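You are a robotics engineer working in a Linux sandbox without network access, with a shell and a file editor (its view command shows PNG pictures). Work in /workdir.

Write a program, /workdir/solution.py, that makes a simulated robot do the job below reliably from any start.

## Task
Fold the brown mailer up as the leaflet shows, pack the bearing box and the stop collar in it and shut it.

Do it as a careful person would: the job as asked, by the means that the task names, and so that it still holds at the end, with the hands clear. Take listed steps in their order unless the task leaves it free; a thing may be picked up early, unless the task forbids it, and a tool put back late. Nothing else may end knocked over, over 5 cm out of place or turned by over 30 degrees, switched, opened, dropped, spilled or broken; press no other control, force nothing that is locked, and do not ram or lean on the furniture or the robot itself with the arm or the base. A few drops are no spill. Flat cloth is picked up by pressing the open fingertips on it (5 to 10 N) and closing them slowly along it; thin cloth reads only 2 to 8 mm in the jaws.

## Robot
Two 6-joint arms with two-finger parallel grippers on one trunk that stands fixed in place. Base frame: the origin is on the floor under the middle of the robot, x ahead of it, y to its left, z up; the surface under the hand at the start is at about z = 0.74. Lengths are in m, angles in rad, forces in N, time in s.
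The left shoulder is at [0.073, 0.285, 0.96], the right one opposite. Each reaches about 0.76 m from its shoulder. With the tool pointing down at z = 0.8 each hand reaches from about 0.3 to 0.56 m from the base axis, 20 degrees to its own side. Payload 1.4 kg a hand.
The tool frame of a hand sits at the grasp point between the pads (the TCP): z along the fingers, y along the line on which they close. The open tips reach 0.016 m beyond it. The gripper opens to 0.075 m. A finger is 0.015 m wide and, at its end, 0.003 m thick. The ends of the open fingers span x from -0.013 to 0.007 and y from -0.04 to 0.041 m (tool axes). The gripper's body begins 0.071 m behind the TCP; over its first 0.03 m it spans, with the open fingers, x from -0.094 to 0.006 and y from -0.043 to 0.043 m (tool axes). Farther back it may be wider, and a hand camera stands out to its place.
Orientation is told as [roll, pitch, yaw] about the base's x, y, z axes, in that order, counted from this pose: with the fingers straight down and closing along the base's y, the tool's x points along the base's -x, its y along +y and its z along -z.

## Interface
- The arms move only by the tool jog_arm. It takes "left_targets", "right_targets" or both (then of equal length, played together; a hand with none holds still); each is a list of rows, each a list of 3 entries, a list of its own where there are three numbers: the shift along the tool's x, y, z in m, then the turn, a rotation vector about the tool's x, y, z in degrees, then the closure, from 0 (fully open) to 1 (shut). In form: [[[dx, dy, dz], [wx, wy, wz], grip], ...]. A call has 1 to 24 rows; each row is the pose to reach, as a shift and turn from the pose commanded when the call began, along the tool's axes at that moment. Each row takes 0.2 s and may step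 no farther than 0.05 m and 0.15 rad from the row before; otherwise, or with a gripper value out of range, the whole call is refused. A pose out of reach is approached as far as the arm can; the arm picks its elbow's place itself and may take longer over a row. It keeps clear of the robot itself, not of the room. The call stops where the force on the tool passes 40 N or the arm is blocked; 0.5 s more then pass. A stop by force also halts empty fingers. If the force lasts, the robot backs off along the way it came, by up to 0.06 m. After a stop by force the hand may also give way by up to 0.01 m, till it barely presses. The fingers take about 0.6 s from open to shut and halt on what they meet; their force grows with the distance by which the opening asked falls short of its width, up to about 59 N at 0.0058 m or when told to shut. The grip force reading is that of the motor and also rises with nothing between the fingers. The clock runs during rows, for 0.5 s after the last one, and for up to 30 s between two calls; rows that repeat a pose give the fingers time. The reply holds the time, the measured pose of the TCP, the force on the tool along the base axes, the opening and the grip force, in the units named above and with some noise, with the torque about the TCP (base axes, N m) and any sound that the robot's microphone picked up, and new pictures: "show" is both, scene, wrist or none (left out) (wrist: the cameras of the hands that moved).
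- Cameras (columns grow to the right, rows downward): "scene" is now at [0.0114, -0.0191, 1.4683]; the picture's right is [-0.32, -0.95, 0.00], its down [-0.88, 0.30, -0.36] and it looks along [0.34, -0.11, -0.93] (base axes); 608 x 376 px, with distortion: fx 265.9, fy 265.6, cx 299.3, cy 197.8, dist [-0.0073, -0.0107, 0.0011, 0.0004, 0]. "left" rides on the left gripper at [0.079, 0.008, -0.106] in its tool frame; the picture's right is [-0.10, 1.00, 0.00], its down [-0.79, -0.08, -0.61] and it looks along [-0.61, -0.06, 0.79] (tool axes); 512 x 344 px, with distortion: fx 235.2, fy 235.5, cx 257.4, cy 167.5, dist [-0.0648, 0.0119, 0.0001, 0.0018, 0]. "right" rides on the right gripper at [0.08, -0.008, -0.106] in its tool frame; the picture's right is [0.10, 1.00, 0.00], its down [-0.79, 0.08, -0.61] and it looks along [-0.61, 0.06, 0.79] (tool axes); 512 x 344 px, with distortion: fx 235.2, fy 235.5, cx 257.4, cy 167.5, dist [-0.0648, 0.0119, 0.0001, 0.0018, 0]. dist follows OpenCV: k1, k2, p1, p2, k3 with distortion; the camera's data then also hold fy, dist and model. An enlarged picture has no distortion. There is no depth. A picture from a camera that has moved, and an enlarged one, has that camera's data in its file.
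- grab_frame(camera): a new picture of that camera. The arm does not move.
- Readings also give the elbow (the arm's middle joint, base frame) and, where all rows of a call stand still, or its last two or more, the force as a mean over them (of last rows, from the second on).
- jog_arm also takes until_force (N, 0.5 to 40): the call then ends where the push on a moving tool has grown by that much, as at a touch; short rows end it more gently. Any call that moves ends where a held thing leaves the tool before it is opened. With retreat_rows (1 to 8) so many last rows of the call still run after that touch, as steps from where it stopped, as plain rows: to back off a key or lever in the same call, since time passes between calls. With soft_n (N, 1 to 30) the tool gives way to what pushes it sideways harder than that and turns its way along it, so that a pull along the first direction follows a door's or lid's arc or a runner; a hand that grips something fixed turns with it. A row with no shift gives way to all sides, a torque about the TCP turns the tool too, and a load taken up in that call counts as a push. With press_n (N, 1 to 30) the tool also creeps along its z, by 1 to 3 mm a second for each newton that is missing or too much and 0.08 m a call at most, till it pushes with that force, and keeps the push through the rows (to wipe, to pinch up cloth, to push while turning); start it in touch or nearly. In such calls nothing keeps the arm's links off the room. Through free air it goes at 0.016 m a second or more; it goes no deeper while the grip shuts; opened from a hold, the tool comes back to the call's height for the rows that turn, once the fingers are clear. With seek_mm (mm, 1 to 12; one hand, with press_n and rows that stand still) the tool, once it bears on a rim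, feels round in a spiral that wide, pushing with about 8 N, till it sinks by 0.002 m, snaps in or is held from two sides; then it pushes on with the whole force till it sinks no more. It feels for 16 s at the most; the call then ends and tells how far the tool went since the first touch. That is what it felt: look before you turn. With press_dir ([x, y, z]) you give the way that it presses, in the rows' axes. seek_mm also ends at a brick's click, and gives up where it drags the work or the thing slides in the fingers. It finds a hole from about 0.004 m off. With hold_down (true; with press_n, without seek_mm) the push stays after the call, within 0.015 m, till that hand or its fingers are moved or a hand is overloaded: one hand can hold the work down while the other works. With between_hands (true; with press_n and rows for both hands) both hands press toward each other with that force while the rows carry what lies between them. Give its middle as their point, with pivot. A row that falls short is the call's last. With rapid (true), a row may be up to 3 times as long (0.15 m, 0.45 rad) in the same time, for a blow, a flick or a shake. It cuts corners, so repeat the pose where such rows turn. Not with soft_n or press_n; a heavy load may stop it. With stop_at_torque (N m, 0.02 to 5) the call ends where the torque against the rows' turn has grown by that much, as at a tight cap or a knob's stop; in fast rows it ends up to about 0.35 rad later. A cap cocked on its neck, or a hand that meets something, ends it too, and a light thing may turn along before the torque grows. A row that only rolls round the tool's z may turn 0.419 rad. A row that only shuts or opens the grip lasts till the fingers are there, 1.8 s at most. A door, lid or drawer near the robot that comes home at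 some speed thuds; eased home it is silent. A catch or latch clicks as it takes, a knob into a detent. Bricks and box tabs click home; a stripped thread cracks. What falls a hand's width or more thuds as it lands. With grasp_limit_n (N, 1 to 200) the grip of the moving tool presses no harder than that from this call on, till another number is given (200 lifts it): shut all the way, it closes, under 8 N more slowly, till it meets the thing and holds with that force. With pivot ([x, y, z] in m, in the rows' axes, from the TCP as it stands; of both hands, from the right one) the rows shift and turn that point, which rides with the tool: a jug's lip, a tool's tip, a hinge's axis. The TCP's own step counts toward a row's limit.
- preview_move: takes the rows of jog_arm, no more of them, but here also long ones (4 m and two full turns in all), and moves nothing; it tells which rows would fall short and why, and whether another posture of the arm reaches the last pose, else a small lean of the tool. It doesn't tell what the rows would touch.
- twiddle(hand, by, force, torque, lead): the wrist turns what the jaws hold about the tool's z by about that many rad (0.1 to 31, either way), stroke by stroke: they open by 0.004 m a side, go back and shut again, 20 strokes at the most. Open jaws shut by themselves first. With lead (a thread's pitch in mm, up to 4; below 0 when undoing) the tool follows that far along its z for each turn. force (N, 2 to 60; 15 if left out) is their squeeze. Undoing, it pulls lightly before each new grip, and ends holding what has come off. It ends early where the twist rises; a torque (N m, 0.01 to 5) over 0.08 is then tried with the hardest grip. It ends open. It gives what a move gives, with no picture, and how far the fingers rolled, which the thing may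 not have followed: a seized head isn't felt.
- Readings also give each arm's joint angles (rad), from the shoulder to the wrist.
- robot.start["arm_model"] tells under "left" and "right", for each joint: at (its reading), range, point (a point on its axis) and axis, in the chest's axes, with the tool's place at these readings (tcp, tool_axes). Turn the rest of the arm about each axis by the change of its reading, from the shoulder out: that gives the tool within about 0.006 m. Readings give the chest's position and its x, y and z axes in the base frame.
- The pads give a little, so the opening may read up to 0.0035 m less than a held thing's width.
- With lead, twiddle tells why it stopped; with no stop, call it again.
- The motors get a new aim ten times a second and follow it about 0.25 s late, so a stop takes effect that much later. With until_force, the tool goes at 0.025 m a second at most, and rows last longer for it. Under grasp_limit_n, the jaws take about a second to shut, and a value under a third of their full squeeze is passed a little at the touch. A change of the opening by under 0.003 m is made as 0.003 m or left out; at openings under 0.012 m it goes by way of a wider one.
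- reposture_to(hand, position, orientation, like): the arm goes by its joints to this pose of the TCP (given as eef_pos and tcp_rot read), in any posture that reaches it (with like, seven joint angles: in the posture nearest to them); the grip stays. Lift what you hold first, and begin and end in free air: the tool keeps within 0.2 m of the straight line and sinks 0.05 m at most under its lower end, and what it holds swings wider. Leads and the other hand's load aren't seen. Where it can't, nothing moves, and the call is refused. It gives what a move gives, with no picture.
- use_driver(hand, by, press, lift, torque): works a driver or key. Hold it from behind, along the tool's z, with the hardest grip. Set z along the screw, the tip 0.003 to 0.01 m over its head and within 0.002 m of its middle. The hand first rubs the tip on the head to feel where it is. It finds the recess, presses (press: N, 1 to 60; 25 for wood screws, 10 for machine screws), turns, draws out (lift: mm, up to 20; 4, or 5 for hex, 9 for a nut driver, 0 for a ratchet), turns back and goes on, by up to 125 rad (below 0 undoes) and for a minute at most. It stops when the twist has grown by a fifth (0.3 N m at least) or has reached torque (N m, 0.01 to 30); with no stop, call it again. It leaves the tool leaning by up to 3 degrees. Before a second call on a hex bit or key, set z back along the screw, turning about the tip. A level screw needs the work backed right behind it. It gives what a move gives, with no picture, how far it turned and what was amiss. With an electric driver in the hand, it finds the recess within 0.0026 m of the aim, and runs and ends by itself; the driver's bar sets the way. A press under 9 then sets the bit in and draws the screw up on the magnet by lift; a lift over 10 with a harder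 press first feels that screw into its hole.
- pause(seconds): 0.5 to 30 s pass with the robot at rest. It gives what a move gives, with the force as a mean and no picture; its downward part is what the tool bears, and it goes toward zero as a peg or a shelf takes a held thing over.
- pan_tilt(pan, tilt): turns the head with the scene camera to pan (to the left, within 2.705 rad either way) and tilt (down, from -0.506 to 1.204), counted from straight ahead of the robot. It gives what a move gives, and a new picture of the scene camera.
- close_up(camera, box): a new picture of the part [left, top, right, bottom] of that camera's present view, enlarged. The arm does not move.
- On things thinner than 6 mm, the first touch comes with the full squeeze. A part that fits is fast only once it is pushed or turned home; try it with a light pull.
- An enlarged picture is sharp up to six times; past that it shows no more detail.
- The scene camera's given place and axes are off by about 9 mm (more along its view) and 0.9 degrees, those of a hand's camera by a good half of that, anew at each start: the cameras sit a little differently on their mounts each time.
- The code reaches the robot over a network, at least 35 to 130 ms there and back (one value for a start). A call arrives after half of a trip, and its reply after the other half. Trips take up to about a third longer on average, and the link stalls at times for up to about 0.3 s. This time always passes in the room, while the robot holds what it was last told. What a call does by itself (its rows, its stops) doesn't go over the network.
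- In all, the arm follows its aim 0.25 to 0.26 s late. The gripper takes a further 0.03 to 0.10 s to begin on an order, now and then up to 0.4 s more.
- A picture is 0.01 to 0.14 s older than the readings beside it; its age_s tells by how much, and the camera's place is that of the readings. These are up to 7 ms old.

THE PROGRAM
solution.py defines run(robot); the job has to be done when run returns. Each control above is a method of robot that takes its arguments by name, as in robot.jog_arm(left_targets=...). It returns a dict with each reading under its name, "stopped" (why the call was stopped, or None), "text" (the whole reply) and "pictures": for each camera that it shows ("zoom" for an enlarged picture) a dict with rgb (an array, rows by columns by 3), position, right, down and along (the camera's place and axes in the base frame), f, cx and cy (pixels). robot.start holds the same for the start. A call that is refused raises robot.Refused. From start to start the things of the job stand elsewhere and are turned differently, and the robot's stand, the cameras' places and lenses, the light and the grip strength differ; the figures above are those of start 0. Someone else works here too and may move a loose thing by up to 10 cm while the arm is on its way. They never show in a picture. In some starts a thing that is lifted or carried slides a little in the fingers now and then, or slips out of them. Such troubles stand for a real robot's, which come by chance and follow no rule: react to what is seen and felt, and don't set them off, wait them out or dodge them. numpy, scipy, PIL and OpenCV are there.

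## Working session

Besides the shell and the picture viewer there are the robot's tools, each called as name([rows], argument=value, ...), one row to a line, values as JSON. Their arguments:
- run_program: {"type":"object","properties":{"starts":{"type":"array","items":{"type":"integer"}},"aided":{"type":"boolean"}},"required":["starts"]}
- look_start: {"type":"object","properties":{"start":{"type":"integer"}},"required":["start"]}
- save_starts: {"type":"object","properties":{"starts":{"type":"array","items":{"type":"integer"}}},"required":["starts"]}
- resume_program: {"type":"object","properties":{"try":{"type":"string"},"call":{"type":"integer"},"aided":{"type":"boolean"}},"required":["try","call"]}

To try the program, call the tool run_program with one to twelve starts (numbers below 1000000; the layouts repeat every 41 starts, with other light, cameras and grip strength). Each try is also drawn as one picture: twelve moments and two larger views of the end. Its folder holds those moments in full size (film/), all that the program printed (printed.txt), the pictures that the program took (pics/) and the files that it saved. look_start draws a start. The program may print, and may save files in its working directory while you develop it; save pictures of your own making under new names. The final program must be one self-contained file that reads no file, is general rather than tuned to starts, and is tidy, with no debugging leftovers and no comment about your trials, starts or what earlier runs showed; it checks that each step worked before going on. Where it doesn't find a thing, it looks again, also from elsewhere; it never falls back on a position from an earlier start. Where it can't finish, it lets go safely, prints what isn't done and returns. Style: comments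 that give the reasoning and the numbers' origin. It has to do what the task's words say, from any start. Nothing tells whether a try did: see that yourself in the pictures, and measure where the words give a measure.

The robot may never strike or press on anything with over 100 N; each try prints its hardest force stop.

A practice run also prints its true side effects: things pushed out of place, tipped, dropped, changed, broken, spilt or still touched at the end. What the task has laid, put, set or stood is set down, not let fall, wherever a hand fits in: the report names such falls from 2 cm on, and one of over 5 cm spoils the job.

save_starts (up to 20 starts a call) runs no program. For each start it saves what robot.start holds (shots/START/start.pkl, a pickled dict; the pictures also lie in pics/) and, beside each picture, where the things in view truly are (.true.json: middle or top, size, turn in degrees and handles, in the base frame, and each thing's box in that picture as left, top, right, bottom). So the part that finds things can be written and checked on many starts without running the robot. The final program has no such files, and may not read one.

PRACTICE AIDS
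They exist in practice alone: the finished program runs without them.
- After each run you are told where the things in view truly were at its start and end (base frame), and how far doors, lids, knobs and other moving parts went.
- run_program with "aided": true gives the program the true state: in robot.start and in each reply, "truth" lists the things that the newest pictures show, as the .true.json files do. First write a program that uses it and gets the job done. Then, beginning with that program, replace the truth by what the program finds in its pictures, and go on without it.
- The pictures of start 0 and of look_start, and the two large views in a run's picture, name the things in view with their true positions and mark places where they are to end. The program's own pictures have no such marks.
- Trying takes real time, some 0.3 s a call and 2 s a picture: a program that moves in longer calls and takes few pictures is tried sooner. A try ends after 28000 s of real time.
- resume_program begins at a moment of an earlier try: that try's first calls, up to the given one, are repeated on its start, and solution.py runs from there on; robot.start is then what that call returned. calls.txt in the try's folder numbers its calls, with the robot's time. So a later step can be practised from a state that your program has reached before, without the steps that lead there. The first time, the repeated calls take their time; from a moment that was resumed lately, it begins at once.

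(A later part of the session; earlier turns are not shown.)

run_program(starts=[0,3,7,8,9,2,10,11,12,13], aided=true)

```text
start 0: the program ran to its end; ended at 979 s after 531 calls; force stops 0; side effects: none; picture: runs/085_start0/film.png
truly, at the start (base frame, m): brown mailer middle [0.36, -0.095, 0.741], turned -21.0 degrees; bearing box middle [0.224, 0.201, 0.749], turned -160.0 degrees; brown mailer inside top [0.361, -0.091, 0.743], turned -21.0 degrees; stop collar middle [0.279, -0.403, 0.748], turned -154.0 degrees; brown mailer left back ear middle [0.283, 0.027, 0.741], turned to 0.0 degrees (shut 90.0, open 0.0); brown mailer front wall middle [0.329, -0.177, 0.741], turned to 0.0 degrees (shut 90.0, open 0.0); brown mailer left outer wall middle [0.243, -0.051, 0.741], turned to -0.0 degrees (shut 90.0, open 0.0); brown mailer left wall top middle [0.21, -0.039, 0.741], turned to -0.0 degrees (shut 90.0, open 0.0); brown mailer left lid wing middle [0.323, 0.106, 0.741], turned to 0.0 degrees (shut 90.0, open 0.0); brown mailer left inner wall middle [0.178, -0.027, 0.741], turned to 0.0 degrees (shut 90.0, open 0.0); brown mailer back wall middle [0.391, -0.012, 0.741], turned to -0.0 degrees (shut 90.0, open 0.0); brown mailer right front ear middle [0.437, -0.217, 0.741], turned to -0.0 degrees (shut 90.0, open 0.0); brown mailer left front ear middle [0.222, -0.136, 0.741], turned to -0.0 degrees (shut 90.0, open 0.0); brown mailer lid middle [0.421, 0.068, 0.741], turned to -0.0 degrees (shut 90.0, open 0.0); brown mailer right outer wall middle [0.477, -0.139, 0.741], turned to -0.0 degrees (shut 90.0, open 0.0); brown mailer right wall top middle [0.509, -0.151, 0.741], turned to 0.0 degrees (shut 90.0, open 0.0)
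truly, at the end (base frame, m): brown mailer middle [0.36, -0.014, 0.741], turned -90.0 degrees; bearing box middle [0.352, 0.009, 0.752], turned 89.0 degrees; brown mailer left wall top middle [0.36, 0.076, 0.805], turned to 87.8 degrees (shut 90.0, open 0.0); brown mailer right wall top middle [0.36, -0.104, 0.805], turned to 87.0 degrees (shut 90.0, open 0.0); brown mailer left outer wall middle [0.36, 0.079, 0.773], turned to 89.6 degrees (shut 90.0, open 0.0); brown mailer right outer wall middle [0.36, -0.108, 0.773], turned to 89.6 degrees (shut 90.0, open 0.0); brown mailer left front ear middle [0.328, 0.076, 0.772], turned to 89.5 degrees (shut 90.0, open 0.0); brown mailer left inner wall middle [0.36, 0.072, 0.774], turned to 91.5 degrees (shut 90.0, open 0.0); brown mailer right front ear middle [0.328, -0.104, 0.772], turned to 89.5 degrees (shut 90.0, open 0.0); brown mailer left lid wing middle [0.361, 0.067, 0.779], turned to 91.8 degrees (shut 90.0, open 0.0); brown mailer right inner wall middle [0.36, -0.101, 0.774], turned to 92.3 degrees (shut 90.0, open 0.0); brown mailer right lid wing middle [0.361, -0.096, 0.779], turned to 90.0 degrees (shut 90.0, open 0.0); brown mailer lid middle [0.361, -0.014, 0.802], turned to 91.5 degrees (shut 90.0, open 0.0); brown mailer front wall middle [0.303, -0.014, 0.773], turned to 89.2 degrees (shut 90.0, open 0.0); brown mailer tuck flap middle [0.306, -0.014, 0.772], turned to 88.1 degrees (shut 90.0, open 0.0); brown mailer back wall middle [0.416, -0.014, 0.773], turned to 90.9 degrees (shut 90.0, open 0.0)
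truly, parts that move: brown mailer left back ear turns from 90 (shut) to 0 (open) degrees: 0 at the start, -78.5 to 164 on the way, 89.5 at the end; brown mailer front wall turns from 90 (shut) to 0 (open) degrees: 0 at the start, 0 to 160.1 on the way, 89.2 at the end; brown mailer left outer wall turns from 90 (shut) to 0 (open) degrees: -0 at the start, -1.5 to 90.4 on the way, 89.6 at the end; brown mailer left wall top turns from 90 (shut) to 0 (open) degrees: -0 at the start, -1.4 to 98 on the way, 87.8 at the end; brown mailer left lid wing turns from 90 (shut) to 0 (open) degrees: 0 at the start, 0 to 170.9 on the way, 91.8 at the end; brown mailer left inner wall turns from 90 (shut) to 0 (open) degrees: 0 at the start, 0 to 111.2 on the way, 91.5 at the end; brown mailer back wall turns from 90 (shut) to 0 (open) degrees: -0 at the start, -0.1 to 162.4 on the way, 90.9 at the end; brown mailer right front ear turns from 90 (shut) to 0 (open) degrees: -0 at the start, -72.2 to 163 on the way, 89.5 at the end

start 3: the program ran to its end; ended at 1044 s after 573 calls; force stops 0; side effects: none; picture: runs/085_start3/film.png
truly, at the start (base frame, m): brown mailer middle [0.406, 0.012, 0.741], turned -102.0 degrees; bearing box middle [0.53, 0.283, 0.749], turned -60.0 degrees; brown mailer inside top [0.41, 0.011, 0.743], turned -102.0 degrees; stop collar middle [0.351, -0.25, 0.748], turned -42.0 degrees; brown mailer right front ear middle [0.298, -0.082, 0.741], turned to -0.0 degrees (shut 90.0, open 0.0); brown mailer left front ear middle [0.345, 0.143, 0.741], turned to -0.0 degrees (shut 90.0, open 0.0); brown mailer right wall top middle [0.373, -0.144, 0.741], turned to 0.0 degrees (shut 90.0, open 0.0); brown mailer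 right outer wall middle [0.38, -0.11, 0.741], turned to -0.0 degrees (shut 90.0, open 0.0); brown mailer front wall middle [0.32, 0.03, 0.741], turned to 0.0 degrees (shut 90.0, open 0.0); brown mailer right inner wall middle [0.366, -0.178, 0.741], turned to 0.0 degrees (shut 90.0, open 0.0); brown mailer left outer wall middle [0.432, 0.135, 0.741], turned to -0.0 degrees (shut 90.0, open 0.0); brown mailer left wall top middle [0.439, 0.169, 0.741], turned to 0.0 degrees (shut 90.0, open 0.0); brown mailer right back ear middle [0.467, -0.118, 0.741], turned to 0.0 degrees (shut 90.0, open 0.0); brown mailer left inner wall middle [0.446, 0.202, 0.741], turned to 0.0 degrees (shut 90.0, open 0.0); brown mailer left back ear middle [0.515, 0.107, 0.741], turned to 0.0 degrees (shut 90.0, open 0.0); brown mailer back wall middle [0.492, -0.006, 0.741], turned to -0.0 degrees (shut 90.0, open 0.0)
truly, at the end (base frame, m): brown mailer middle [0.354, -0.042, 0.741], turned -94.0 degrees; bearing box middle [0.343, -0.02, 0.752], turned -94.0 degrees; brown mailer left wall top middle [0.36, 0.048, 0.805], turned to 88.3 degrees (shut 90.0, open 0.0); brown mailer right wall top middle [0.348, -0.132, 0.805], turned to 86.8 degrees (shut 90.0, open 0.0); brown mailer right outer wall middle [0.348, -0.135, 0.773], turned to 89.6 degrees (shut 90.0, open 0.0); brown mailer left outer wall middle [0.36, 0.052, 0.773], turned to 89.6 degrees (shut 90.0, open 0.0); brown mailer left front ear middle [0.328, 0.05, 0.772], turned to 89.5 degrees (shut 90.0, open 0.0); brown mailer right inner wall middle [0.348, -0.128, 0.774], turned to 92.6 degrees (shut 90.0, open 0.0); brown mailer right lid wing middle [0.35, -0.124, 0.779], turned to 90.0 degrees (shut 90.0, open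 0.0); brown mailer left inner wall middle [0.359, 0.044, 0.774], turned to 91.0 degrees (shut 90.0, open 0.0); brown mailer right front ear middle [0.316, -0.13, 0.772], turned to 89.5 degrees (shut 90.0, open 0.0); brown mailer left lid wing middle [0.36, 0.039, 0.779], turned to 91.9 degrees (shut 90.0, open 0.0); brown mailer lid middle [0.354, -0.042, 0.802], turned to 91.2 degrees (shut 90.0, open 0.0); brown mailer front wall middle [0.297, -0.038, 0.773], turned to 89.2 degrees (shut 90.0, open 0.0); brown mailer tuck flap middle [0.3, -0.038, 0.772], turned to 88.4 degrees (shut 90.0, open 0.0); brown mailer back wall middle [0.41, -0.045, 0.773], turned to 91.2 degrees (shut 90.0, open 0.0)
truly, parts that move: brown mailer right front ear turns from 90 (shut) to 0 (open) degrees: -0 at the start, -67.3 to 154.5 on the way, 89.5 at the end; brown mailer left front ear turns from 90 (shut) to 0 (open) degrees: -0 at the start, -67.3 to 160.4 on the way, 89.5 at the end; brown mailer right wall top turns from 90 (shut) to 0 (open) degrees: 0 at the start, -1 to 98 on the way, 86.8 at the end; brown mailer right outer wall turns from 90 (shut) to 0 (open) degrees: -0 at the start, -1 to 90.4 on the way, 89.6 at the end; brown mailer front wall turns from 90 (shut) to 0 (open) degrees: 0 at the start, 0 to 158.2 on the way, 89.2 at the end; brown mailer right inner wall turns from 90 (shut) to 0 (open) degrees: 0 at the start, -0.1 to 109.3 on the way, 92.6 at the end; brown mailer left outer wall turns from 90 (shut) to 0 (open) degrees: -0 at the start, -0.5 to 90.4 on the way, 89.6 at the end; brown mailer left wall top turns from 90 (shut) to 0 (open) degrees: 0 at the start, -0.5 to 98.1 on the way, 88.3 at the end

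start 7: the program ran to its end; ended at 967 s after 520 calls; force stops 0; side effects: none; picture: runs/085_start7/film.png
truly, at the start (base frame, m): brown mailer middle [0.308, -0.181, 0.741], turned -106.0 degrees; bearing box middle [0.233, 0.237, 0.749], turned 11.0 degrees; brown mailer inside top [0.312, -0.182, 0.743], turned -106.0 degrees; stop collar middle [0.466, -0.489, 0.748], turned 48.0 degrees; brown mailer right inner wall middle [0.253, -0.367, 0.741], turned to 0.0 degrees (shut 90.0, open 0.0); brown mailer right wall top middle [0.263, -0.335, 0.741], turned to 0.0 degrees (shut 90.0, open 0.0); brown mailer right back ear middle [0.359, -0.316, 0.741], turned to 0.0 degrees (shut 90.0, open 0.0); brown mailer right outer wall middle [0.273, -0.301, 0.741], turned to -0.0 degrees (shut 90.0, open 0.0); brown mailer right lid wing middle [0.446, -0.331, 0.741], turned to 0.0 degrees (shut 90.0, open 0.0); brown mailer right front ear middle [0.193, -0.267, 0.741], turned to -0.0 degrees (shut 90.0, open 0.0); brown mailer back wall middle [0.393, -0.206, 0.741], turned to -0.0 degrees (shut 90.0, open 0.0); brown mailer lid middle [0.476, -0.23, 0.741], turned to -0.0 degrees (shut 90.0, open 0.0); brown mailer tuck flap middle [0.555, -0.254, 0.741], turned to -0.0 degrees (shut 90.0, open 0.0); brown mailer front wall middle [0.224, -0.156, 0.741], turned to 0.0 degrees (shut 90.0, open 0.0); brown mailer left inner wall middle [0.363, 0.005, 0.741], turned to 0.0 degrees (shut 90.0, open 0.0); brown mailer left lid wing middle [0.506, -0.13, 0.741], turned to 0.0 degrees (shut 90.0, open 0.0)
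truly, at the end (base frame, m): brown mailer middle [0.374, -0.009, 0.741], turned -89.0 degrees; bearing box middle [0.368, 0.011, 0.752], turned -88.0 degrees; brown mailer left wall top middle [0.372, 0.081, 0.804], turned to 92.9 degrees (shut 90.0, open 0.0); brown mailer right wall top middle [0.376, -0.099, 0.805], turned to 88.3 degrees (shut 90.0, open 0.0); brown mailer left outer wall middle [0.372, 0.085, 0.773], turned to 89.6 degrees (shut 90.0, open 0.0); brown mailer right outer wall middle [0.376, -0.102, 0.773], turned to 89.6 degrees (shut 90.0, open 0.0); brown mailer right front ear middle [0.344, -0.099, 0.772], turned to 89.5 degrees (shut 90.0, open 0.0); brown mailer left front ear middle [0.34, 0.081, 0.772], turned to 89.5 degrees (shut 90.0, open 0.0); brown mailer left inner wall middle [0.372, 0.078, 0.773], turned to 86.5 degrees (shut 90.0, open 0.0); brown mailer left lid wing middle [0.373, 0.072, 0.779], turned to 92.5 degrees (shut 90.0, open 0.0); brown mailer right inner wall middle [0.376, -0.095, 0.774], turned to 91.0 degrees (shut 90.0, open 0.0); brown mailer right lid wing middle [0.376, -0.091, 0.779], turned to 90.1 degrees (shut 90.0, open 0.0); brown mailer lid middle [0.374, -0.009, 0.802], turned to 91.2 degrees (shut 90.0, open 0.0); brown mailer front wall middle [0.317, -0.01, 0.773], turned to 89.2 degrees (shut 90.0, open 0.0); brown mailer tuck flap middle [0.32, -0.01, 0.772], turned to 88.4 degrees (shut 90.0, open 0.0); brown mailer back wall middle [0.43, -0.008, 0.773], turned to 91.2 degrees (shut 90.0, open 0.0)
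truly, parts that move: brown mailer right inner wall turns from 90 (shut) to 0 (open) degrees: 0 at the start, -0.1 to 108 on the way, 91 at the end; brown mailer right wall top turns from 90 (shut) to 0 (open) degrees: 0 at the start, -0.9 to 98 on the way, 88.3 at the end; brown mailer right back ear turns from 90 (shut) to 0 (open) degrees: 0 at the start, -77.5 to 161.8 on the way, 89.5 at the end; brown mailer right outer wall turns from 90 (shut) to 0 (open) degrees: -0 at the start, -1.3 to 90.4 on the way, 89.6 at the end; brown mailer right lid wing turns from 90 (shut) to 0 (open) degrees: 0 at the start, 0 to 168.5 on the way, 90.1 at the end; brown mailer right front ear turns from 90 (shut) to 0 (open) degrees: -0 at the start, -71.1 to 154.2 on the way, 89.5 at the end; brown mailer back wall turns from 90 (shut) to 0 (open) degrees: -0 at the start, -0.1 to 162.1 on the way, 91.2 at the end; brown mailer lid turns from 90 (shut) to 0 (open) degrees: -0 at the start, -65.7 to 91.2 on the way, 91.2 at the end

start 8: the program ran to its end; ended at 340 s after 160 calls; force stops 0; side effects: none; picture: runs/085_start8/film.png
truly, at the start (base frame, m): brown mailer middle [0.38, -0.196, 0.741], turned -69.0 degrees; bearing box middle [0.391, 0.217, 0.749], turned 128.0 degrees; brown mailer inside top [0.384, -0.194, 0.743], turned -69.0 degrees; stop collar middle [0.55, -0.389, 0.748], turned 141.0 degrees; brown mailer right front ear middle [0.34, -0.334, 0.741], turned to -0.0 degrees (shut 90.0, open 0.0); brown mailer right inner wall middle [0.449, -0.377, 0.741], turned to 0.0 degrees (shut 90.0, open 0.0); brown mailer right wall top middle [0.437, -0.345, 0.741], turned to 0.0 degrees (shut 90.0, open 0.0); brown mailer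 right outer wall middle [0.424, -0.313, 0.741], turned to -0.0 degrees (shut 90.0, open 0.0); brown mailer front wall middle [0.298, -0.227, 0.741], turned to 0.0 degrees (shut 90.0, open 0.0)
truly, at the end (base frame, m): brown mailer middle [0.369, -0.129, 0.742], turned -100.0 degrees; bearing box middle [0.326, 0.317, 0.749], turned 90.0 degrees; brown mailer inside top [0.373, -0.129, 0.743], turned -100.0 degrees; stop collar middle [0.511, -0.479, 0.748], turned 141.0 degrees; brown mailer right inner wall middle [0.335, -0.32, 0.742], turned to -0.0 degrees (shut 90.0, open 0.0); brown mailer right wall top middle [0.341, -0.286, 0.742], turned to 0.0 degrees (shut 90.0, open 0.0); brown mailer left inner wall middle [0.404, 0.063, 0.742], turned to 0.0 degrees (shut 90.0, open 0.0); brown mailer right outer wall middle [0.347, -0.252, 0.742], turned to 0.0 degrees (shut 90.0, open 0.0); brown mailer left wall top middle [0.398, 0.029, 0.742], turned to 0.0 degrees (shut 90.0, open 0.0); brown mailer right back ear middle [0.434, -0.257, 0.742], turned to 0.1 degrees (shut 90.0, open 0.0); brown mailer left front ear middle [0.304, 0.0, 0.742], turned to 0.0 degrees (shut 90.0, open 0.0); brown mailer right front ear middle [0.264, -0.226, 0.742], turned to 0.0 degrees (shut 90.0, open 0.0); brown mailer left outer wall middle [0.391, -0.005, 0.742], turned to 0.0 degrees (shut 90.0, open 0.0); brown mailer right lid wing middle [0.523, -0.261, 0.751], turned to 25.4 degrees (shut 90.0, open 0.0); brown mailer left back ear middle [0.475, -0.031, 0.742], turned to 0.0 degrees (shut 90.0, open 0.0); brown mailer back wall middle [0.456, -0.144, 0.742], turned to -0.0 degrees (shut 90.0, open 0.0)
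truly, parts that move: brown mailer right front ear turns from 90 (shut) to 0 (open) degrees: -0 at the start, -0 to 0.1 on the way, 0 at the end; brown mailer right inner wall turns from 90 (shut) to 0 (open) degrees: 0 at the start, 0 to 0 on the way, -0 at the end; brown mailer right wall top turns from 90 (shut) to 0 (open) degrees: 0 at the start, 0 to 0 on the way, 0 at the end; brown mailer right outer wall turns from 90 (shut) to 0 (open) degrees: -0 at the start, -0 to -0 on the way, 0 at the end; brown mailer front wall turns from 90 (shut) to 0 (open) degrees: 0 at the start, 0 to 0 on the way, 0 at the end; brown mailer left outer wall turns from 90 (shut) to 0 (open) degrees: -0 at the start, -0 to -0 on the way, 0 at the end; brown mailer left wall top turns from 90 (shut) to 0 (open) degrees: 0 at the start, 0 to 0 on the way, 0 at the end; brown mailer left back ear turns from 90 (shut) to 0 (open) degrees: 0 at the start, 0 to 0 on the way, 0 at the end

start 9: the program ran to its end; ended at 956 s after 506 calls; force stops 0; side effects: none; picture: runs/085_start9/film.png
truly, at the start (base frame, m): brown mailer middle [0.342, 0.016, 0.741], turned -96.0 degrees; bearing box middle [0.442, 0.244, 0.749], turned -58.0 degrees; brown mailer inside top [0.346, 0.015, 0.743], turned -96.0 degrees; stop collar middle [0.455, -0.201, 0.748], turned -100.0 degrees; brown mailer right inner wall middle [0.323, -0.177, 0.741], turned to 0.0 degrees (shut 90.0, open 0.0); brown mailer right wall top middle [0.326, -0.143, 0.741], turned to 0.0 degrees (shut 90.0, open 0.0); brown mailer right outer wall middle [0.329, -0.109, 0.741], turned to -0.0 degrees (shut 90.0, open 0.0); brown mailer right back ear middle [0.417, -0.107, 0.741],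 turned to 0.0 degrees (shut 90.0, open 0.0); brown mailer right front ear middle [0.244, -0.09, 0.741], turned to -0.0 degrees (shut 90.0, open 0.0); brown mailer right lid wing middle [0.505, -0.106, 0.741], turned to 0.0 degrees (shut 90.0, open 0.0); brown mailer back wall middle [0.429, 0.007, 0.741], turned to -0.0 degrees (shut 90.0, open 0.0); brown mailer front wall middle [0.254, 0.024, 0.741], turned to 0.0 degrees (shut 90.0, open 0.0); brown mailer lid middle [0.515, -0.001, 0.741], turned to -0.0 degrees (shut 90.0, open 0.0); brown mailer tuck flap middle [0.598, -0.009, 0.741], turned to -0.0 degrees (shut 90.0, open 0.0); brown mailer left inner wall middle [0.36, 0.209, 0.741], turned to 0.0 degrees (shut 90.0, open 0.0); brown mailer left back ear middle [0.439, 0.122, 0.741], turned to 0.0 degrees (shut 90.0, open 0.0)
truly, at the end (base frame, m): brown mailer middle [0.388, 0.006, 0.741], turned -88.0 degrees; bearing box middle [0.378, 0.027, 0.752], turned -178.0 degrees; brown mailer left wall top middle [0.384, 0.096, 0.805], turned to 87.4 degrees (shut 90.0, open 0.0); brown mailer right wall top middle [0.391, -0.084, 0.805], turned to 86.8 degrees (shut 90.0, open 0.0); brown mailer left outer wall middle [0.384, 0.099, 0.773], turned to 89.6 degrees (shut 90.0, open 0.0); brown mailer right front ear middle [0.36, -0.086, 0.772], turned to 89.5 degrees (shut 90.0, open 0.0); brown mailer left front ear middle [0.352, 0.094, 0.772], turned to 89.5 degrees (shut 90.0, open 0.0); brown mailer right outer wall middle [0.392, -0.088, 0.773], turned to 89.6 degrees (shut 90.0, open 0.0); brown mailer left inner wall middle [0.384, 0.092, 0.774], turned to 92.0 degrees (shut 90.0, open 0.0); brown mailer left lid wing middle [0.385, 0.087, 0.779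], turned to 90.8 degrees (shut 90.0, open 0.0); brown mailer right inner wall middle [0.391, -0.081, 0.774], turned to 92.5 degrees (shut 90.0, open 0.0); brown mailer right lid wing middle [0.392, -0.076, 0.779], turned to 90.1 degrees (shut 90.0, open 0.0); brown mailer lid middle [0.388, 0.006, 0.802], turned to 91.2 degrees (shut 90.0, open 0.0); brown mailer front wall middle [0.331, 0.003, 0.773], turned to 89.2 degrees (shut 90.0, open 0.0); brown mailer tuck flap middle [0.334, 0.004, 0.772], turned to 88.3 degrees (shut 90.0, open 0.0); brown mailer back wall middle [0.444, 0.008, 0.773], turned to 91.1 degrees (shut 90.0, open 0.0)
truly, parts that move: brown mailer right inner wall turns from 90 (shut) to 0 (open) degrees: 0 at the start, -0.1 to 110.3 on the way, 92.5 at the end; brown mailer right wall top turns from 90 (shut) to 0 (open) degrees: 0 at the start, -0.3 to 97.9 on the way, 86.8 at the end; brown mailer right outer wall turns from 90 (shut) to 0 (open) degrees: -0 at the start, -0.8 to 90.4 on the way, 89.6 at the end; brown mailer right back ear turns from 90 (shut) to 0 (open) degrees: 0 at the start, -78.3 to 164.9 on the way, 89.5 at the end; brown mailer right front ear turns from 90 (shut) to 0 (open) degrees: -0 at the start, -73.4 to 157.2 on the way, 89.5 at the end; brown mailer right lid wing turns from 90 (shut) to 0 (open) degrees: 0 at the start, 0 to 168.8 on the way, 90.1 at the end; brown mailer back wall turns from 90 (shut) to 0 (open) degrees: -0 at the start, -0 to 162.4 on the way, 91.1 at the end; brown mailer front wall turns from 90 (shut) to 0 (open) degrees: 0 at the start, 0 to 161.1 on the way, 89.2 at the end

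start 2: the program ran to its end; ended at 962 s after 522 calls; force stops 0; side effects: none; picture: runs/085_start2/film.png
truly, at the start (base frame, m): brown mailer middle [0.293, -0.071, 0.741], turned -122.0 degrees; bearing box middle [0.292, 0.217, 0.749], turned -45.0 degrees; brown mailer inside top [0.297, -0.073, 0.743], turned -122.0 degrees; stop collar middle [0.341, -0.411, 0.748], turned 61.0 degrees; brown mailer left front ear middle [0.282, 0.072, 0.741], turned to -0.0 degrees (shut 90.0, open 0.0); brown mailer right back ear middle [0.305, -0.215, 0.741], turned to 0.0 degrees (shut 90.0, open 0.0); brown mailer front wall middle [0.219, -0.024, 0.741], turned to 0.0 degrees (shut 90.0, open 0.0); brown mailer left outer wall middle [0.36, 0.034, 0.741], turned to -0.0 degrees (shut 90.0, open 0.0); brown mailer right lid wing middle [0.384, -0.254, 0.741], turned to 0.0 degrees (shut 90.0, open 0.0); brown mailer right wall top middle [0.208, -0.206, 0.741], turned to 0.0 degrees (shut 90.0, open 0.0); brown mailer right inner wall middle [0.189, -0.235, 0.741], turned to 0.0 degrees (shut 90.0, open 0.0); brown mailer right outer wall middle [0.226, -0.177, 0.741], turned to -0.0 degrees (shut 90.0, open 0.0); brown mailer left wall top middle [0.379, 0.064, 0.741], turned to 0.0 degrees (shut 90.0, open 0.0); brown mailer left inner wall middle [0.398, 0.093, 0.741], turned to 0.0 degrees (shut 90.0, open 0.0); brown mailer left back ear middle [0.428, -0.021, 0.741], turned to 0.0 degrees (shut 90.0, open 0.0); brown mailer back wall middle [0.368, -0.119, 0.741], turned to -0.0 degrees (shut 90.0, open 0.0)
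truly, at the end (base frame, m): brown mailer middle [0.361, -0.002, 0.741], turned -93.0 degrees; bearing box middle [0.352, 0.023, 0.752], turned 177.0 degrees; brown mailer right wall top middle [0.356, -0.092, 0.805], turned to 87.6 degrees (shut 90.0, open 0.0); brown mailer left wall top middle [0.365, 0.088, 0.805], turned to 87.9 degrees (shut 90.0, open 0.0); brown mailer right outer wall middle [0.356, -0.095, 0.773], turned to 89.6 degrees (shut 90.0, open 0.0); brown mailer left outer wall middle [0.366, 0.092, 0.773], turned to 89.6 degrees (shut 90.0, open 0.0); brown mailer left front ear middle [0.334, 0.09, 0.772], turned to 89.5 degrees (shut 90.0, open 0.0); brown mailer right front ear middle [0.324, -0.09, 0.772], turned to 89.5 degrees (shut 90.0, open 0.0); brown mailer right inner wall middle [0.356, -0.088, 0.774], turned to 91.8 degrees (shut 90.0, open 0.0); brown mailer left inner wall middle [0.365, 0.084, 0.774], turned to 91.5 degrees (shut 90.0, open 0.0); brown mailer left lid wing middle [0.366, 0.08, 0.779], turned to 90.4 degrees (shut 90.0, open 0.0); brown mailer right lid wing middle [0.358, -0.083, 0.779], turned to 91.5 degrees (shut 90.0, open 0.0); brown mailer lid middle [0.361, -0.002, 0.802], turned to 91.2 degrees (shut 90.0, open 0.0); brown mailer front wall middle [0.304, 0.001, 0.773], turned to 89.2 degrees (shut 90.0, open 0.0); brown mailer tuck flap middle [0.307, 0.001, 0.772], turned to 88.4 degrees (shut 90.0, open 0.0); brown mailer back wall middle [0.417, -0.005, 0.773], turned to 91.2 degrees (shut 90.0, open 0.0)
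truly, parts that move: brown mailer left front ear turns from 90 (shut) to 0 (open) degrees: -0 at the start, -76.1 to 152.5 on the way, 89.5 at the end; brown mailer right back ear turns from 90 (shut) to 0 (open) degrees: 0 at the start, -78.8 to 170.6 on the way, 89.5 at the end; brown mailer front wall turns from 90 (shut) to 0 (open) degrees: 0 at the start, 0 to 162.5 on the way, 89.2 at the end; brown mailer left outer wall turns from 90 (shut) to 0 (open) degrees: -0 at the start, -3.6 to 90.4 on the way, 89.6 at the end; brown mailer right lid wing turns from 90 (shut) to 0 (open) degrees: 0 at the start, 0 to 170 on the way, 91.5 at the end; brown mailer right wall top turns from 90 (shut) to 0 (open) degrees: 0 at the start, -0.5 to 97.7 on the way, 87.6 at the end; brown mailer right inner wall turns from 90 (shut) to 0 (open) degrees: 0 at the start, 0 to 110.8 on the way, 91.8 at the end; brown mailer right outer wall turns from 90 (shut) to 0 (open) degrees: -0 at the start, -2.2 to 90.4 on the way, 89.6 at the end

start 10: the program ran to its end; ended at 986 s after 517 calls; force stops 0; side effects: none; picture: runs/085_start10/film.png
truly, at the start (base frame, m): brown mailer middle [0.396, -0.187, 0.741], turned -63.0 degrees; bearing box middle [0.382, 0.179, 0.749], turned -88.0 degrees; brown mailer inside top [0.399, -0.185, 0.743], turned -63.0 degrees; stop collar middle [0.41, -0.451, 0.748], turned 52.0 degrees; brown mailer left inner wall middle [0.309, -0.013, 0.741], turned to 0.0 degrees (shut 90.0, open 0.0); brown mailer left wall top middle [0.324, -0.044, 0.741], turned to 0.0 degrees (shut 90.0, open 0.0); brown mailer right front ear middle [0.37, -0.328, 0.741], turned to -0.0 degrees (shut 90.0, open 0.0);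 brown mailer left outer wall middle [0.34, -0.075, 0.741], turned to -0.0 degrees (shut 90.0, open 0.0); brown mailer front wall middle [0.317, -0.226, 0.741], turned to 0.0 degrees (shut 90.0, open 0.0); brown mailer left front ear middle [0.267, -0.123, 0.741], turned to -0.0 degrees (shut 90.0, open 0.0); brown mailer left back ear middle [0.421, -0.045, 0.741], turned to 0.0 degrees (shut 90.0, open 0.0); brown mailer right outer wall middle [0.452, -0.298, 0.741], turned to -0.0 degrees (shut 90.0, open 0.0); brown mailer right wall top middle [0.467, -0.33, 0.741], turned to 0.0 degrees (shut 90.0, open 0.0); brown mailer right inner wall middle [0.482, -0.36, 0.741], turned to 0.0 degrees (shut 90.0, open 0.0); brown mailer left lid wing middle [0.505, -0.014, 0.741], turned to 0.0 degrees (shut 90.0, open 0.0); brown mailer right back ear middle [0.524, -0.251, 0.741], turned to 0.0 degrees (shut 90.0, open 0.0)
truly, at the end (base frame, m): brown mailer middle [0.37, -0.015, 0.741], turned -89.0 degrees; bearing box middle [0.361, 0.006, 0.752], turned 180.0 degrees; brown mailer right wall top middle [0.371, -0.105, 0.805], turned to 88.0 degrees (shut 90.0, open 0.0); brown mailer left wall top middle [0.369, 0.075, 0.804], turned to 92.8 degrees (shut 90.0, open 0.0); brown mailer right outer wall middle [0.371, -0.109, 0.773], turned to 89.6 degrees (shut 90.0, open 0.0); brown mailer right front ear middle [0.339, -0.106, 0.772], turned to 89.5 degrees (shut 90.0, open 0.0); brown mailer left outer wall middle [0.369, 0.078, 0.773], turned to 89.6 degrees (shut 90.0, open 0.0); brown mailer right inner wall middle [0.371, -0.102, 0.774], turned to 91.3 degrees (shut 90.0, open 0.0); brown mailer right lid wing middle [0.372, -0.097, 0.779], turned to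 90.9 degrees (shut 90.0, open 0.0); brown mailer left front ear middle [0.337, 0.074, 0.772], turned to 89.5 degrees (shut 90.0, open 0.0); brown mailer left inner wall middle [0.369, 0.071, 0.773], turned to 86.6 degrees (shut 90.0, open 0.0); brown mailer left lid wing middle [0.37, 0.066, 0.779], turned to 93.1 degrees (shut 90.0, open 0.0); brown mailer lid middle [0.37, -0.015, 0.802], turned to 91.2 degrees (shut 90.0, open 0.0); brown mailer front wall middle [0.313, -0.016, 0.773], turned to 89.2 degrees (shut 90.0, open 0.0); brown mailer tuck flap middle [0.316, -0.016, 0.772], turned to 88.3 degrees (shut 90.0, open 0.0); brown mailer back wall middle [0.426, -0.015, 0.773], turned to 91.1 degrees (shut 90.0, open 0.0)
truly, parts that move: brown mailer left inner wall turns from 90 (shut) to 0 (open) degrees: 0 at the start, 0 to 110.4 on the way, 86.6 at the end; brown mailer left wall top turns from 90 (shut) to 0 (open) degrees: 0 at the start, -0.5 to 97.8 on the way, 92.8 at the end; brown mailer right front ear turns from 90 (shut) to 0 (open) degrees: -0 at the start, -73.4 to 154.5 on the way, 89.5 at the end; brown mailer left outer wall turns from 90 (shut) to 0 (open) degrees: -0 at the start, -2.4 to 90.4 on the way, 89.6 at the end; brown mailer front wall turns from 90 (shut) to 0 (open) degrees: 0 at the start, 0 to 161.9 on the way, 89.2 at the end; brown mailer left front ear turns from 90 (shut) to 0 (open) degrees: -0 at the start, -73.4 to 165.7 on the way, 89.5 at the end; brown mailer left back ear turns from 90 (shut) to 0 (open) degrees: 0 at the start, -78.2 to 172 on the way, 89.5 at the end; brown mailer right outer wall turns from 90 (shut) to 0 (open) degrees: -0 at the start, -0.8 to 90.4 on the way, 89.6 at the end

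start 11: the program ran to its end; ended at 955 s after 522 calls; force stops 0; side effects: none; picture: runs/085_start11/film.png
truly, at the start (base frame, m): brown mailer middle [0.365, -0.149, 0.741], turned -114.0 degrees; bearing box middle [0.504, 0.157, 0.749], turned 55.0 degrees; brown mailer inside top [0.369, -0.151, 0.743], turned -114.0 degrees; stop collar middle [0.347, -0.423, 0.748], turned 145.0 degrees; brown mailer right outer wall middle [0.314, -0.263, 0.741], turned to -0.0 degrees (shut 90.0, open 0.0); brown mailer right wall top middle [0.299, -0.295, 0.741], turned to 0.0 degrees (shut 90.0, open 0.0); brown mailer right front ear middle [0.239, -0.218, 0.741], turned to -0.0 degrees (shut 90.0, open 0.0); brown mailer right inner wall middle [0.285, -0.326, 0.741], turned to 0.0 degrees (shut 90.0, open 0.0); brown mailer right back ear middle [0.397, -0.29, 0.741], turned to 0.0 degrees (shut 90.0, open 0.0); brown mailer front wall middle [0.285, -0.113, 0.741], turned to 0.0 degrees (shut 90.0, open 0.0); brown mailer back wall middle [0.446, -0.185, 0.741], turned to -0.0 degrees (shut 90.0, open 0.0); brown mailer right lid wing middle [0.481, -0.317, 0.741], turned to 0.0 degrees (shut 90.0, open 0.0); brown mailer lid middle [0.524, -0.221, 0.741], turned to -0.0 degrees (shut 90.0, open 0.0); brown mailer left outer wall middle [0.417, -0.035, 0.741], turned to -0.0 degrees (shut 90.0, open 0.0); brown mailer left front ear middle [0.333, -0.009, 0.741], turned to -0.0 degrees (shut 90.0, open 0.0); brown mailer left back ear middle [0.491, -0.08, 0.741], turned to 0.0 degrees (shut 90.0, open 0.0)
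truly, at the end (base frame, m): brown mailer middle [0.365, -0.026, 0.741], turned -92.0 degrees; bearing box middle [0.36, -0.004, 0.752], turned -2.0 degrees; brown mailer right wall top middle [0.362, -0.116, 0.805], turned to 88.9 degrees (shut 90.0, open 0.0); brown mailer left wall top middle [0.369, 0.065, 0.804], turned to 92.9 degrees (shut 90.0, open 0.0); brown mailer right outer wall middle [0.361, -0.119, 0.773], turned to 89.6 degrees (shut 90.0, open 0.0); brown mailer left outer wall middle [0.369, 0.068, 0.773], turned to 89.6 degrees (shut 90.0, open 0.0); brown mailer left front ear middle [0.337, 0.066, 0.772], turned to 89.5 degrees (shut 90.0, open 0.0); brown mailer right front ear middle [0.33, -0.114, 0.772], turned to 89.5 degrees (shut 90.0, open 0.0); brown mailer right lid wing middle [0.363, -0.108, 0.779], turned to 89.5 degrees (shut 90.0, open 0.0); brown mailer right inner wall middle [0.362, -0.112, 0.774], turned to 90.5 degrees (shut 90.0, open 0.0); brown mailer left lid wing middle [0.37, 0.056, 0.779], turned to 90.5 degrees (shut 90.0, open 0.0); brown mailer right back ear middle [0.392, -0.117, 0.771], turned to 89.5 degrees (shut 90.0, open 0.0); brown mailer left inner wall middle [0.369, 0.061, 0.773], turned to 86.5 degrees (shut 90.0, open 0.0); brown mailer lid middle [0.366, -0.026, 0.802], turned to 91.2 degrees (shut 90.0, open 0.0); brown mailer front wall middle [0.309, -0.023, 0.773], turned to 89.2 degrees (shut 90.0, open 0.0); brown mailer tuck flap middle [0.312, -0.023, 0.772], turned to 88.4 degrees (shut 90.0, open 0.0)
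truly, parts that move: brown mailer right outer wall turns from 90 (shut) to 0 (open) degrees: -0 at the start, -4.2 to 90.4 on the way, 89.6 at the end; brown mailer right wall top turns from 90 (shut) to 0 (open) degrees: 0 at the start, -0.4 to 98 on the way, 88.9 at the end; brown mailer right front ear turns from 90 (shut) to 0 (open) degrees: -0 at the start, -77.1 to 164.2 on the way, 89.5 at the end; brown mailer right inner wall turns from 90 (shut) to 0 (open) degrees: 0 at the start, -0.1 to 107 on the way, 90.5 at the end; brown mailer right back ear turns from 90 (shut) to 0 (open) degrees: 0 at the start, -78.7 to 158.1 on the way, 89.5 at the end; brown mailer front wall turns from 90 (shut) to 0 (open) degrees: 0 at the start, 0 to 162.7 on the way, 89.2 at the end; brown mailer back wall turns from 90 (shut) to 0 (open) degrees: -0 at the start, -0 to 162.5 on the way, 91.2 at the end; brown mailer right lid wing turns from 90 (shut) to 0 (open) degrees: 0 at the start, 0 to 170.8 on the way, 89.5 at the end

start 12: the program ran to its end; ended at 766 s after 395 calls; force stops 0; side effects: none; picture: runs/085_start12/film.png
truly, at the start (base frame, m): brown mailer middle [0.314, -0.164, 0.741], turned -148.0 degrees; bearing box middle [0.252, 0.066, 0.749], turned 45.0 degrees; brown mailer inside top [0.316, -0.167, 0.743], turned -148.0 degrees; stop collar middle [0.25, -0.473, 0.748], turned -12.0 degrees; brown mailer right lid wing middle [0.318, -0.368, 0.741], turned to 0.0 degrees (shut 90.0, open 0.0); brown mailer front wall middle [0.267, -0.09, 0.741], turned to 0.0 degrees (shut 90.0, open 0.0); brown mailer left front ear middle [0.364, -0.029, 0.741], turned to -0.0 degrees (shut 90.0, open 0.0); brown mailer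 right back ear middle [0.263, -0.299, 0.741], turned to 0.0 degrees (shut 90.0, open 0.0); brown mailer tuck flap middle [0.451, -0.381, 0.741], turned to -0.0 degrees (shut 90.0, open 0.0); brown mailer lid middle [0.407, -0.311, 0.741], turned to -0.0 degrees (shut 90.0, open 0.0); brown mailer right front ear middle [0.17, -0.152, 0.741], turned to -0.0 degrees (shut 90.0, open 0.0); brown mailer left outer wall middle [0.419, -0.097, 0.741], turned to -0.0 degrees (shut 90.0, open 0.0); brown mailer left wall top middle [0.449, -0.078, 0.741], turned to 0.0 degrees (shut 90.0, open 0.0); brown mailer back wall middle [0.361, -0.239, 0.741], turned to -0.0 degrees (shut 90.0, open 0.0); brown mailer right outer wall middle [0.208, -0.231, 0.741], turned to -0.0 degrees (shut 90.0, open 0.0); brown mailer left inner wall middle [0.477, -0.06, 0.741], turned to 0.0 degrees (shut 90.0, open 0.0)
truly, at the end (base frame, m): brown mailer middle [0.431, -0.032, 0.741], turned -109.0 degrees; bearing box middle [0.319, 0.358, 0.749], turned -60.0 degrees; brown mailer inside top [0.435, -0.033, 0.743], turned -109.0 degrees; stop collar middle [0.25, -0.473, 0.748], turned -12.0 degrees; brown mailer right lid wing middle [0.473, -0.157, 0.855], turned to 18.0 degrees (shut 90.0, open 0.0); brown mailer right inner wall middle [0.368, -0.216, 0.742], turned to 0.0 degrees (shut 90.0, open 0.0); brown mailer right wall top middle [0.379, -0.183, 0.742], turned to -0.0 degrees (shut 90.0, open 0.0); brown mailer right back ear middle [0.431, -0.132, 0.772], turned to 79.5 degrees (shut 90.0, open 0.0); brown mailer right outer wall middle [0.39, -0.15, 0.742], turned to 0.0 degrees (shut 90.0, open 0.0); brown mailer right front ear middle [0.372, -0.107, 0.772], turned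 to 88.1 degrees (shut 90.0, open 0.0); brown mailer left wall top middle [0.461, 0.053, 0.805], turned to 88.2 degrees (shut 90.0, open 0.0); brown mailer left front ear middle [0.431, 0.063, 0.772], turned to 89.5 degrees (shut 90.0, open 0.0); brown mailer left outer wall middle [0.462, 0.056, 0.773], turned to 89.6 degrees (shut 90.0, open 0.0); brown mailer left inner wall middle [0.46, 0.049, 0.774], turned to 91.1 degrees (shut 90.0, open 0.0); brown mailer left lid wing middle [0.548, 0.039, 0.852], turned to 0.0 degrees (shut 90.0, open 0.0); brown mailer tuck flap middle [0.555, -0.075, 0.922], turned to -1.2 degrees (shut 90.0, open 0.0)
truly, parts that move: brown mailer right lid wing turns from 90 (shut) to 0 (open) degrees: 0 at the start, 0 to 46.4 on the way, 18 at the end; brown mailer front wall turns from 90 (shut) to 0 (open) degrees: 0 at the start, 0 to 161.7 on the way, 89.3 at the end; brown mailer left front ear turns from 90 (shut) to 0 (open) degrees: -0 at the start, -73.1 to 172 on the way, 89.5 at the end; brown mailer right back ear turns from 90 (shut) to 0 (open) degrees: 0 at the start, -78.5 to 154.7 on the way, 79.5 at the end; brown mailer tuck flap turns from 90 (shut) to 0 (open) degrees: -0 at the start, -7.9 to 0.1 on the way, -1.2 at the end; brown mailer lid turns from 90 (shut) to 0 (open) degrees: -0 at the start, -66.1 to 5.6 on the way, -30.2 at the end; brown mailer right front ear turns from 90 (shut) to 0 (open) degrees: -0 at the start, -73.1 to 168.3 on the way, 88.1 at the end; brown mailer left outer wall turns from 90 (shut) to 0 (open) degrees: -0 at the start, -0.6 to 90.4 on the way, 89.6 at the end

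start 13: the program ran to its end; ended at 954 s after 514 calls; force stops 0; side effects: none; picture: runs/085_start13/film.png
truly, at the start (base frame, m): brown mailer middle [0.474, -0.04, 0.741], turned -48.0 degrees; bearing box middle [0.405, 0.27, 0.749], turned 171.0 degrees; brown mailer inside top [0.477, -0.037, 0.743], turned -48.0 degrees; stop collar middle [0.517, -0.263, 0.748], turned 5.0 degrees; brown mailer left inner wall middle [0.343, 0.103, 0.741], turned to 0.0 degrees (shut 90.0, open 0.0); brown mailer left wall top middle [0.366, 0.078, 0.741], turned to 0.0 degrees (shut 90.0, open 0.0); brown mailer left outer wall middle [0.39, 0.052, 0.741], turned to -0.0 degrees (shut 90.0, open 0.0); brown mailer left front ear middle [0.333, -0.014, 0.741], turned to -0.0 degrees (shut 90.0, open 0.0); brown mailer left back ear middle [0.461, 0.103, 0.741], turned to 0.0 degrees (shut 90.0, open 0.0); brown mailer left lid wing middle [0.532, 0.156, 0.741], turned to 0.0 degrees (shut 90.0, open 0.0); brown mailer front wall middle [0.41, -0.099, 0.741], turned to 0.0 degrees (shut 90.0, open 0.0); brown mailer back wall middle [0.539, 0.02, 0.741], turned to -0.0 degrees (shut 90.0, open 0.0); brown mailer lid middle [0.603, 0.078, 0.741], turned to -0.0 degrees (shut 90.0, open 0.0); brown mailer right front ear middle [0.488, -0.183, 0.741], turned to -0.0 degrees (shut 90.0, open 0.0); brown mailer right outer wall middle [0.559, -0.132, 0.741], turned to -0.0 degrees (shut 90.0, open 0.0); brown mailer tuck flap middle [0.664, 0.134, 0.741], turned to -0.0 degrees (shut 90.0, open 0.0)
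truly, at the end (base frame, m): brown mailer middle [0.379, -0.026, 0.741], turned -92.0 degrees; bearing box middle [0.37, -0.005, 0.752], turned 88.0 degrees; brown mailer right wall top middle [0.376, -0.116, 0.805], turned to 87.7 degrees (shut 90.0, open 0.0); brown mailer left wall top middle [0.383, 0.065, 0.804], turned to 91.3 degrees (shut 90.0, open 0.0); brown mailer right outer wall middle [0.376, -0.119, 0.773], turned to 89.6 degrees (shut 90.0, open 0.0); brown mailer left front ear middle [0.351, 0.066, 0.772], turned to 89.5 degrees (shut 90.0, open 0.0); brown mailer left outer wall middle [0.383, 0.068, 0.773], turned to 89.6 degrees (shut 90.0, open 0.0); brown mailer right front ear middle [0.344, -0.114, 0.772], turned to 89.5 degrees (shut 90.0, open 0.0); brown mailer right inner wall middle [0.376, -0.112, 0.774], turned to 91.7 degrees (shut 90.0, open 0.0); brown mailer right lid wing middle [0.377, -0.106, 0.779], turned to 92.8 degrees (shut 90.0, open 0.0); brown mailer left lid wing middle [0.383, 0.056, 0.779], turned to 89.9 degrees (shut 90.0, open 0.0); brown mailer left inner wall middle [0.382, 0.061, 0.773], turned to 88.0 degrees (shut 90.0, open 0.0); brown mailer lid middle [0.379, -0.026, 0.802], turned to 91.2 degrees (shut 90.0, open 0.0); brown mailer front wall middle [0.322, -0.024, 0.773], turned to 89.2 degrees (shut 90.0, open 0.0); brown mailer tuck flap middle [0.325, -0.024, 0.772], turned to 88.3 degrees (shut 90.0, open 0.0); brown mailer back wall middle [0.435, -0.028, 0.773], turned to 91.1 degrees (shut 90.0, open 0.0)
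truly, parts that move: brown mailer left inner wall turns from 90 (shut) to 0 (open) degrees: 0 at the start, -0.3 to 105.7 on the way, 88 at the end; brown mailer left wall top turns from 90 (shut) to 0 (open) degrees: 0 at the start, -0.6 to 98.1 on the way, 91.3 at the end; brown mailer left outer wall turns from 90 (shut) to 0 (open) degrees: -0 at the start, -1.8 to 90.4 on the way, 89.6 at the end; brown mailer left front ear turns from 90 (shut) to 0 (open) degrees: -0 at the start, -71.6 to 169.2 on the way, 89.5 at the end; brown mailer left back ear turns from 90 (shut) to 0 (open) degrees: 0 at the start, -78.1 to 161.9 on the way, 89.5 at the end; brown mailer left lid wing turns from 90 (shut) to 0 (open) degrees: 0 at the start, 0 to 169.2 on the way, 89.9 at the end; brown mailer front wall turns from 90 (shut) to 0 (open) degrees: 0 at the start, 0 to 160 on the way, 89.2 at the end; brown mailer back wall turns from 90 (shut) to 0 (open) degrees: -0 at the start, -0.1 to 162.3 on the way, 91.1 at the end
```

```bash
cd /workdir; W=170 Y='NOT DONE|MISSED|Failed|FINISHED|Error|packed\?' ./sm 085 6
```

```text
== 085_start0 done=16 missed=1 notdone=1 531 979.1 s pa
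packed? bearing box -23 -8 [0.362, 0.039, 0.752]
packed? stop collar 43 -5 [0.364, -0.026, 0.751]
MISSED shut stopped in row 5 (right hand): the held thing left the tool; the commanded pose is now the measured one
NOT DONE ('shut', 'right') {'lid': 43, 'tuck': 53} | LBE=90 LFE=90 LIW=92 LLW=92 LOW=90 LWT=88 RBE=90 RFE=90 RIW=92 RLW=90 ROW=90 RWT=87 M[360, -14, 741] -90.0
FINISHED
== 085_start2 done=16 missed=0 notdone=1 522 961.7 s pa
NOT DONE ('ear_in', 'left', 'front') {'left front ear': 85, 'front': 86, 'back': 77} | FW=95 LBE=86 LFE=7 LIW=1 LWT=1 RBE=88 RFE=-40 M[486, 8, 742] -101.0
packed? bearing box -23 -9 [0.37, -0.032, 0.752]
packed? stop collar 46 1 [0.367, -0.101, 0.751]
FINISHED
== 085_start3 done=16 missed=0 notdone=0 573 1043.8 s p
packed? bearing box -21 -11 [0.431, 0.034, 0.752]
packed? stop collar 45 -5 [0.43, -0.031, 0.751]
FINISHED
== 085_start7 done=16 missed=1 notdone=1 520 966.5 s pa
MISSED lift_front the finger did not catch the edge of the card
NOT DONE ('lift_front', 'right') {'front': 11, 'back': 42} | RLW=22 M[441, 44, 741] -93.0
packed? bearing box -19 -6 [0.353, 0.049, 0.752]
packed? stop collar 47 0 [0.36, -0.016, 0.751]
FINISHED
== 085_start8 done=0 missed=4 notdone=4 160 339.5 s pa
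NOT DONE ('lift_back', 'right') {'back': 0} | RLW=23 M[370, -133, 742] -100.0
MISSED lift_back stopped in row 12 (left hand): the arm was blocked (hand on something outside); the commanded pose is now the measured one
NOT DONE ('lift_back', 'right') {'back': 0} | RLW=25 M[369, -129, 742] -100.0
 j.prepare(); j.work(); log('FINISHED')
 raise Failed(f'the step {name} did not succeed')
a_geom.Failed: the step lift_back did not succeed
== 085_start9 done=16 missed=1 notdone=1 506 956.4 s pa
MISSED lift_front the finger did not catch the edge of the card
NOT DONE ('lift_front', 'right') {'front': 10, 'back': 40} | FW=11 RLW=21 M[453, -90, 741] -100.0
packed? bearing box -22 -9 [0.45, 0.023, 0.752]
packed? stop collar 46 -3 [0.452, -0.044, 0.751]
FINISHED
== 085_start10 done=16 missed=1 notdone=1 517 986.0 s pa
MISSED lift_front the finger did not catch the edge of the card
NOT DONE ('lift_front', 'right') {'front': 11, 'back': 40} | FW=11 RLW=21 M[456, -47, 741] -100.0
packed? bearing box -22 -9 [0.451, 0.022, 0.752]
packed? stop collar 47 -4 [0.453, -0.047, 0.751]
FINISHED
== 085_start11 done=16 missed=0 notdone=0 522 954.5 s pa
packed? bearing box -21 -7 [0.363, 0.052, 0.752]
packed? stop collar 47 -2 [0.368, -0.016, 0.751]
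FINISHED
== 085_start12 done=11 missed=4 notdone=4 395 765.8 s pa
NOT DONE ('side_wall', 'right') {'right outer': 0, 'lid': -28} | LFE=90 LIW=91 LOW=90 LWT=88 RBE=80 RFE=88 RLW=18 TF=-1 M[429, -18, 741] -109.0
MISSED side_wall a pose was out of reach
NOT DONE ('side_wall', 'right') {'right outer': 0, 'lid': -28} | LFE=90 LIW=91 LOW=90 LWT=88 RBE=80 RFE=88 RLW=18 TF=-1 M[431, -32, 741] -109.0
 j.prepare(); j.work(); log('FINISHED')
 raise Failed(f'the step {name} did not succeed')
a_geom.Failed: the step side_wall did not succeed
== 085_start13 done=16 missed=1 notdone=1 514 953.7 s pa
MISSED lift_front the finger did not catch the edge of the card
NOT DONE ('lift_front', 'right') {'front': 9, 'back': 36} | FW=10 RLW=21 M[447, -62, 741] -100.0
packed? bearing box -20 -10 [0.365, 0.021, 0.752]
packed? stop collar 45 0 [0.37, -0.044, 0.751]
FINISHED
29.01:42
```

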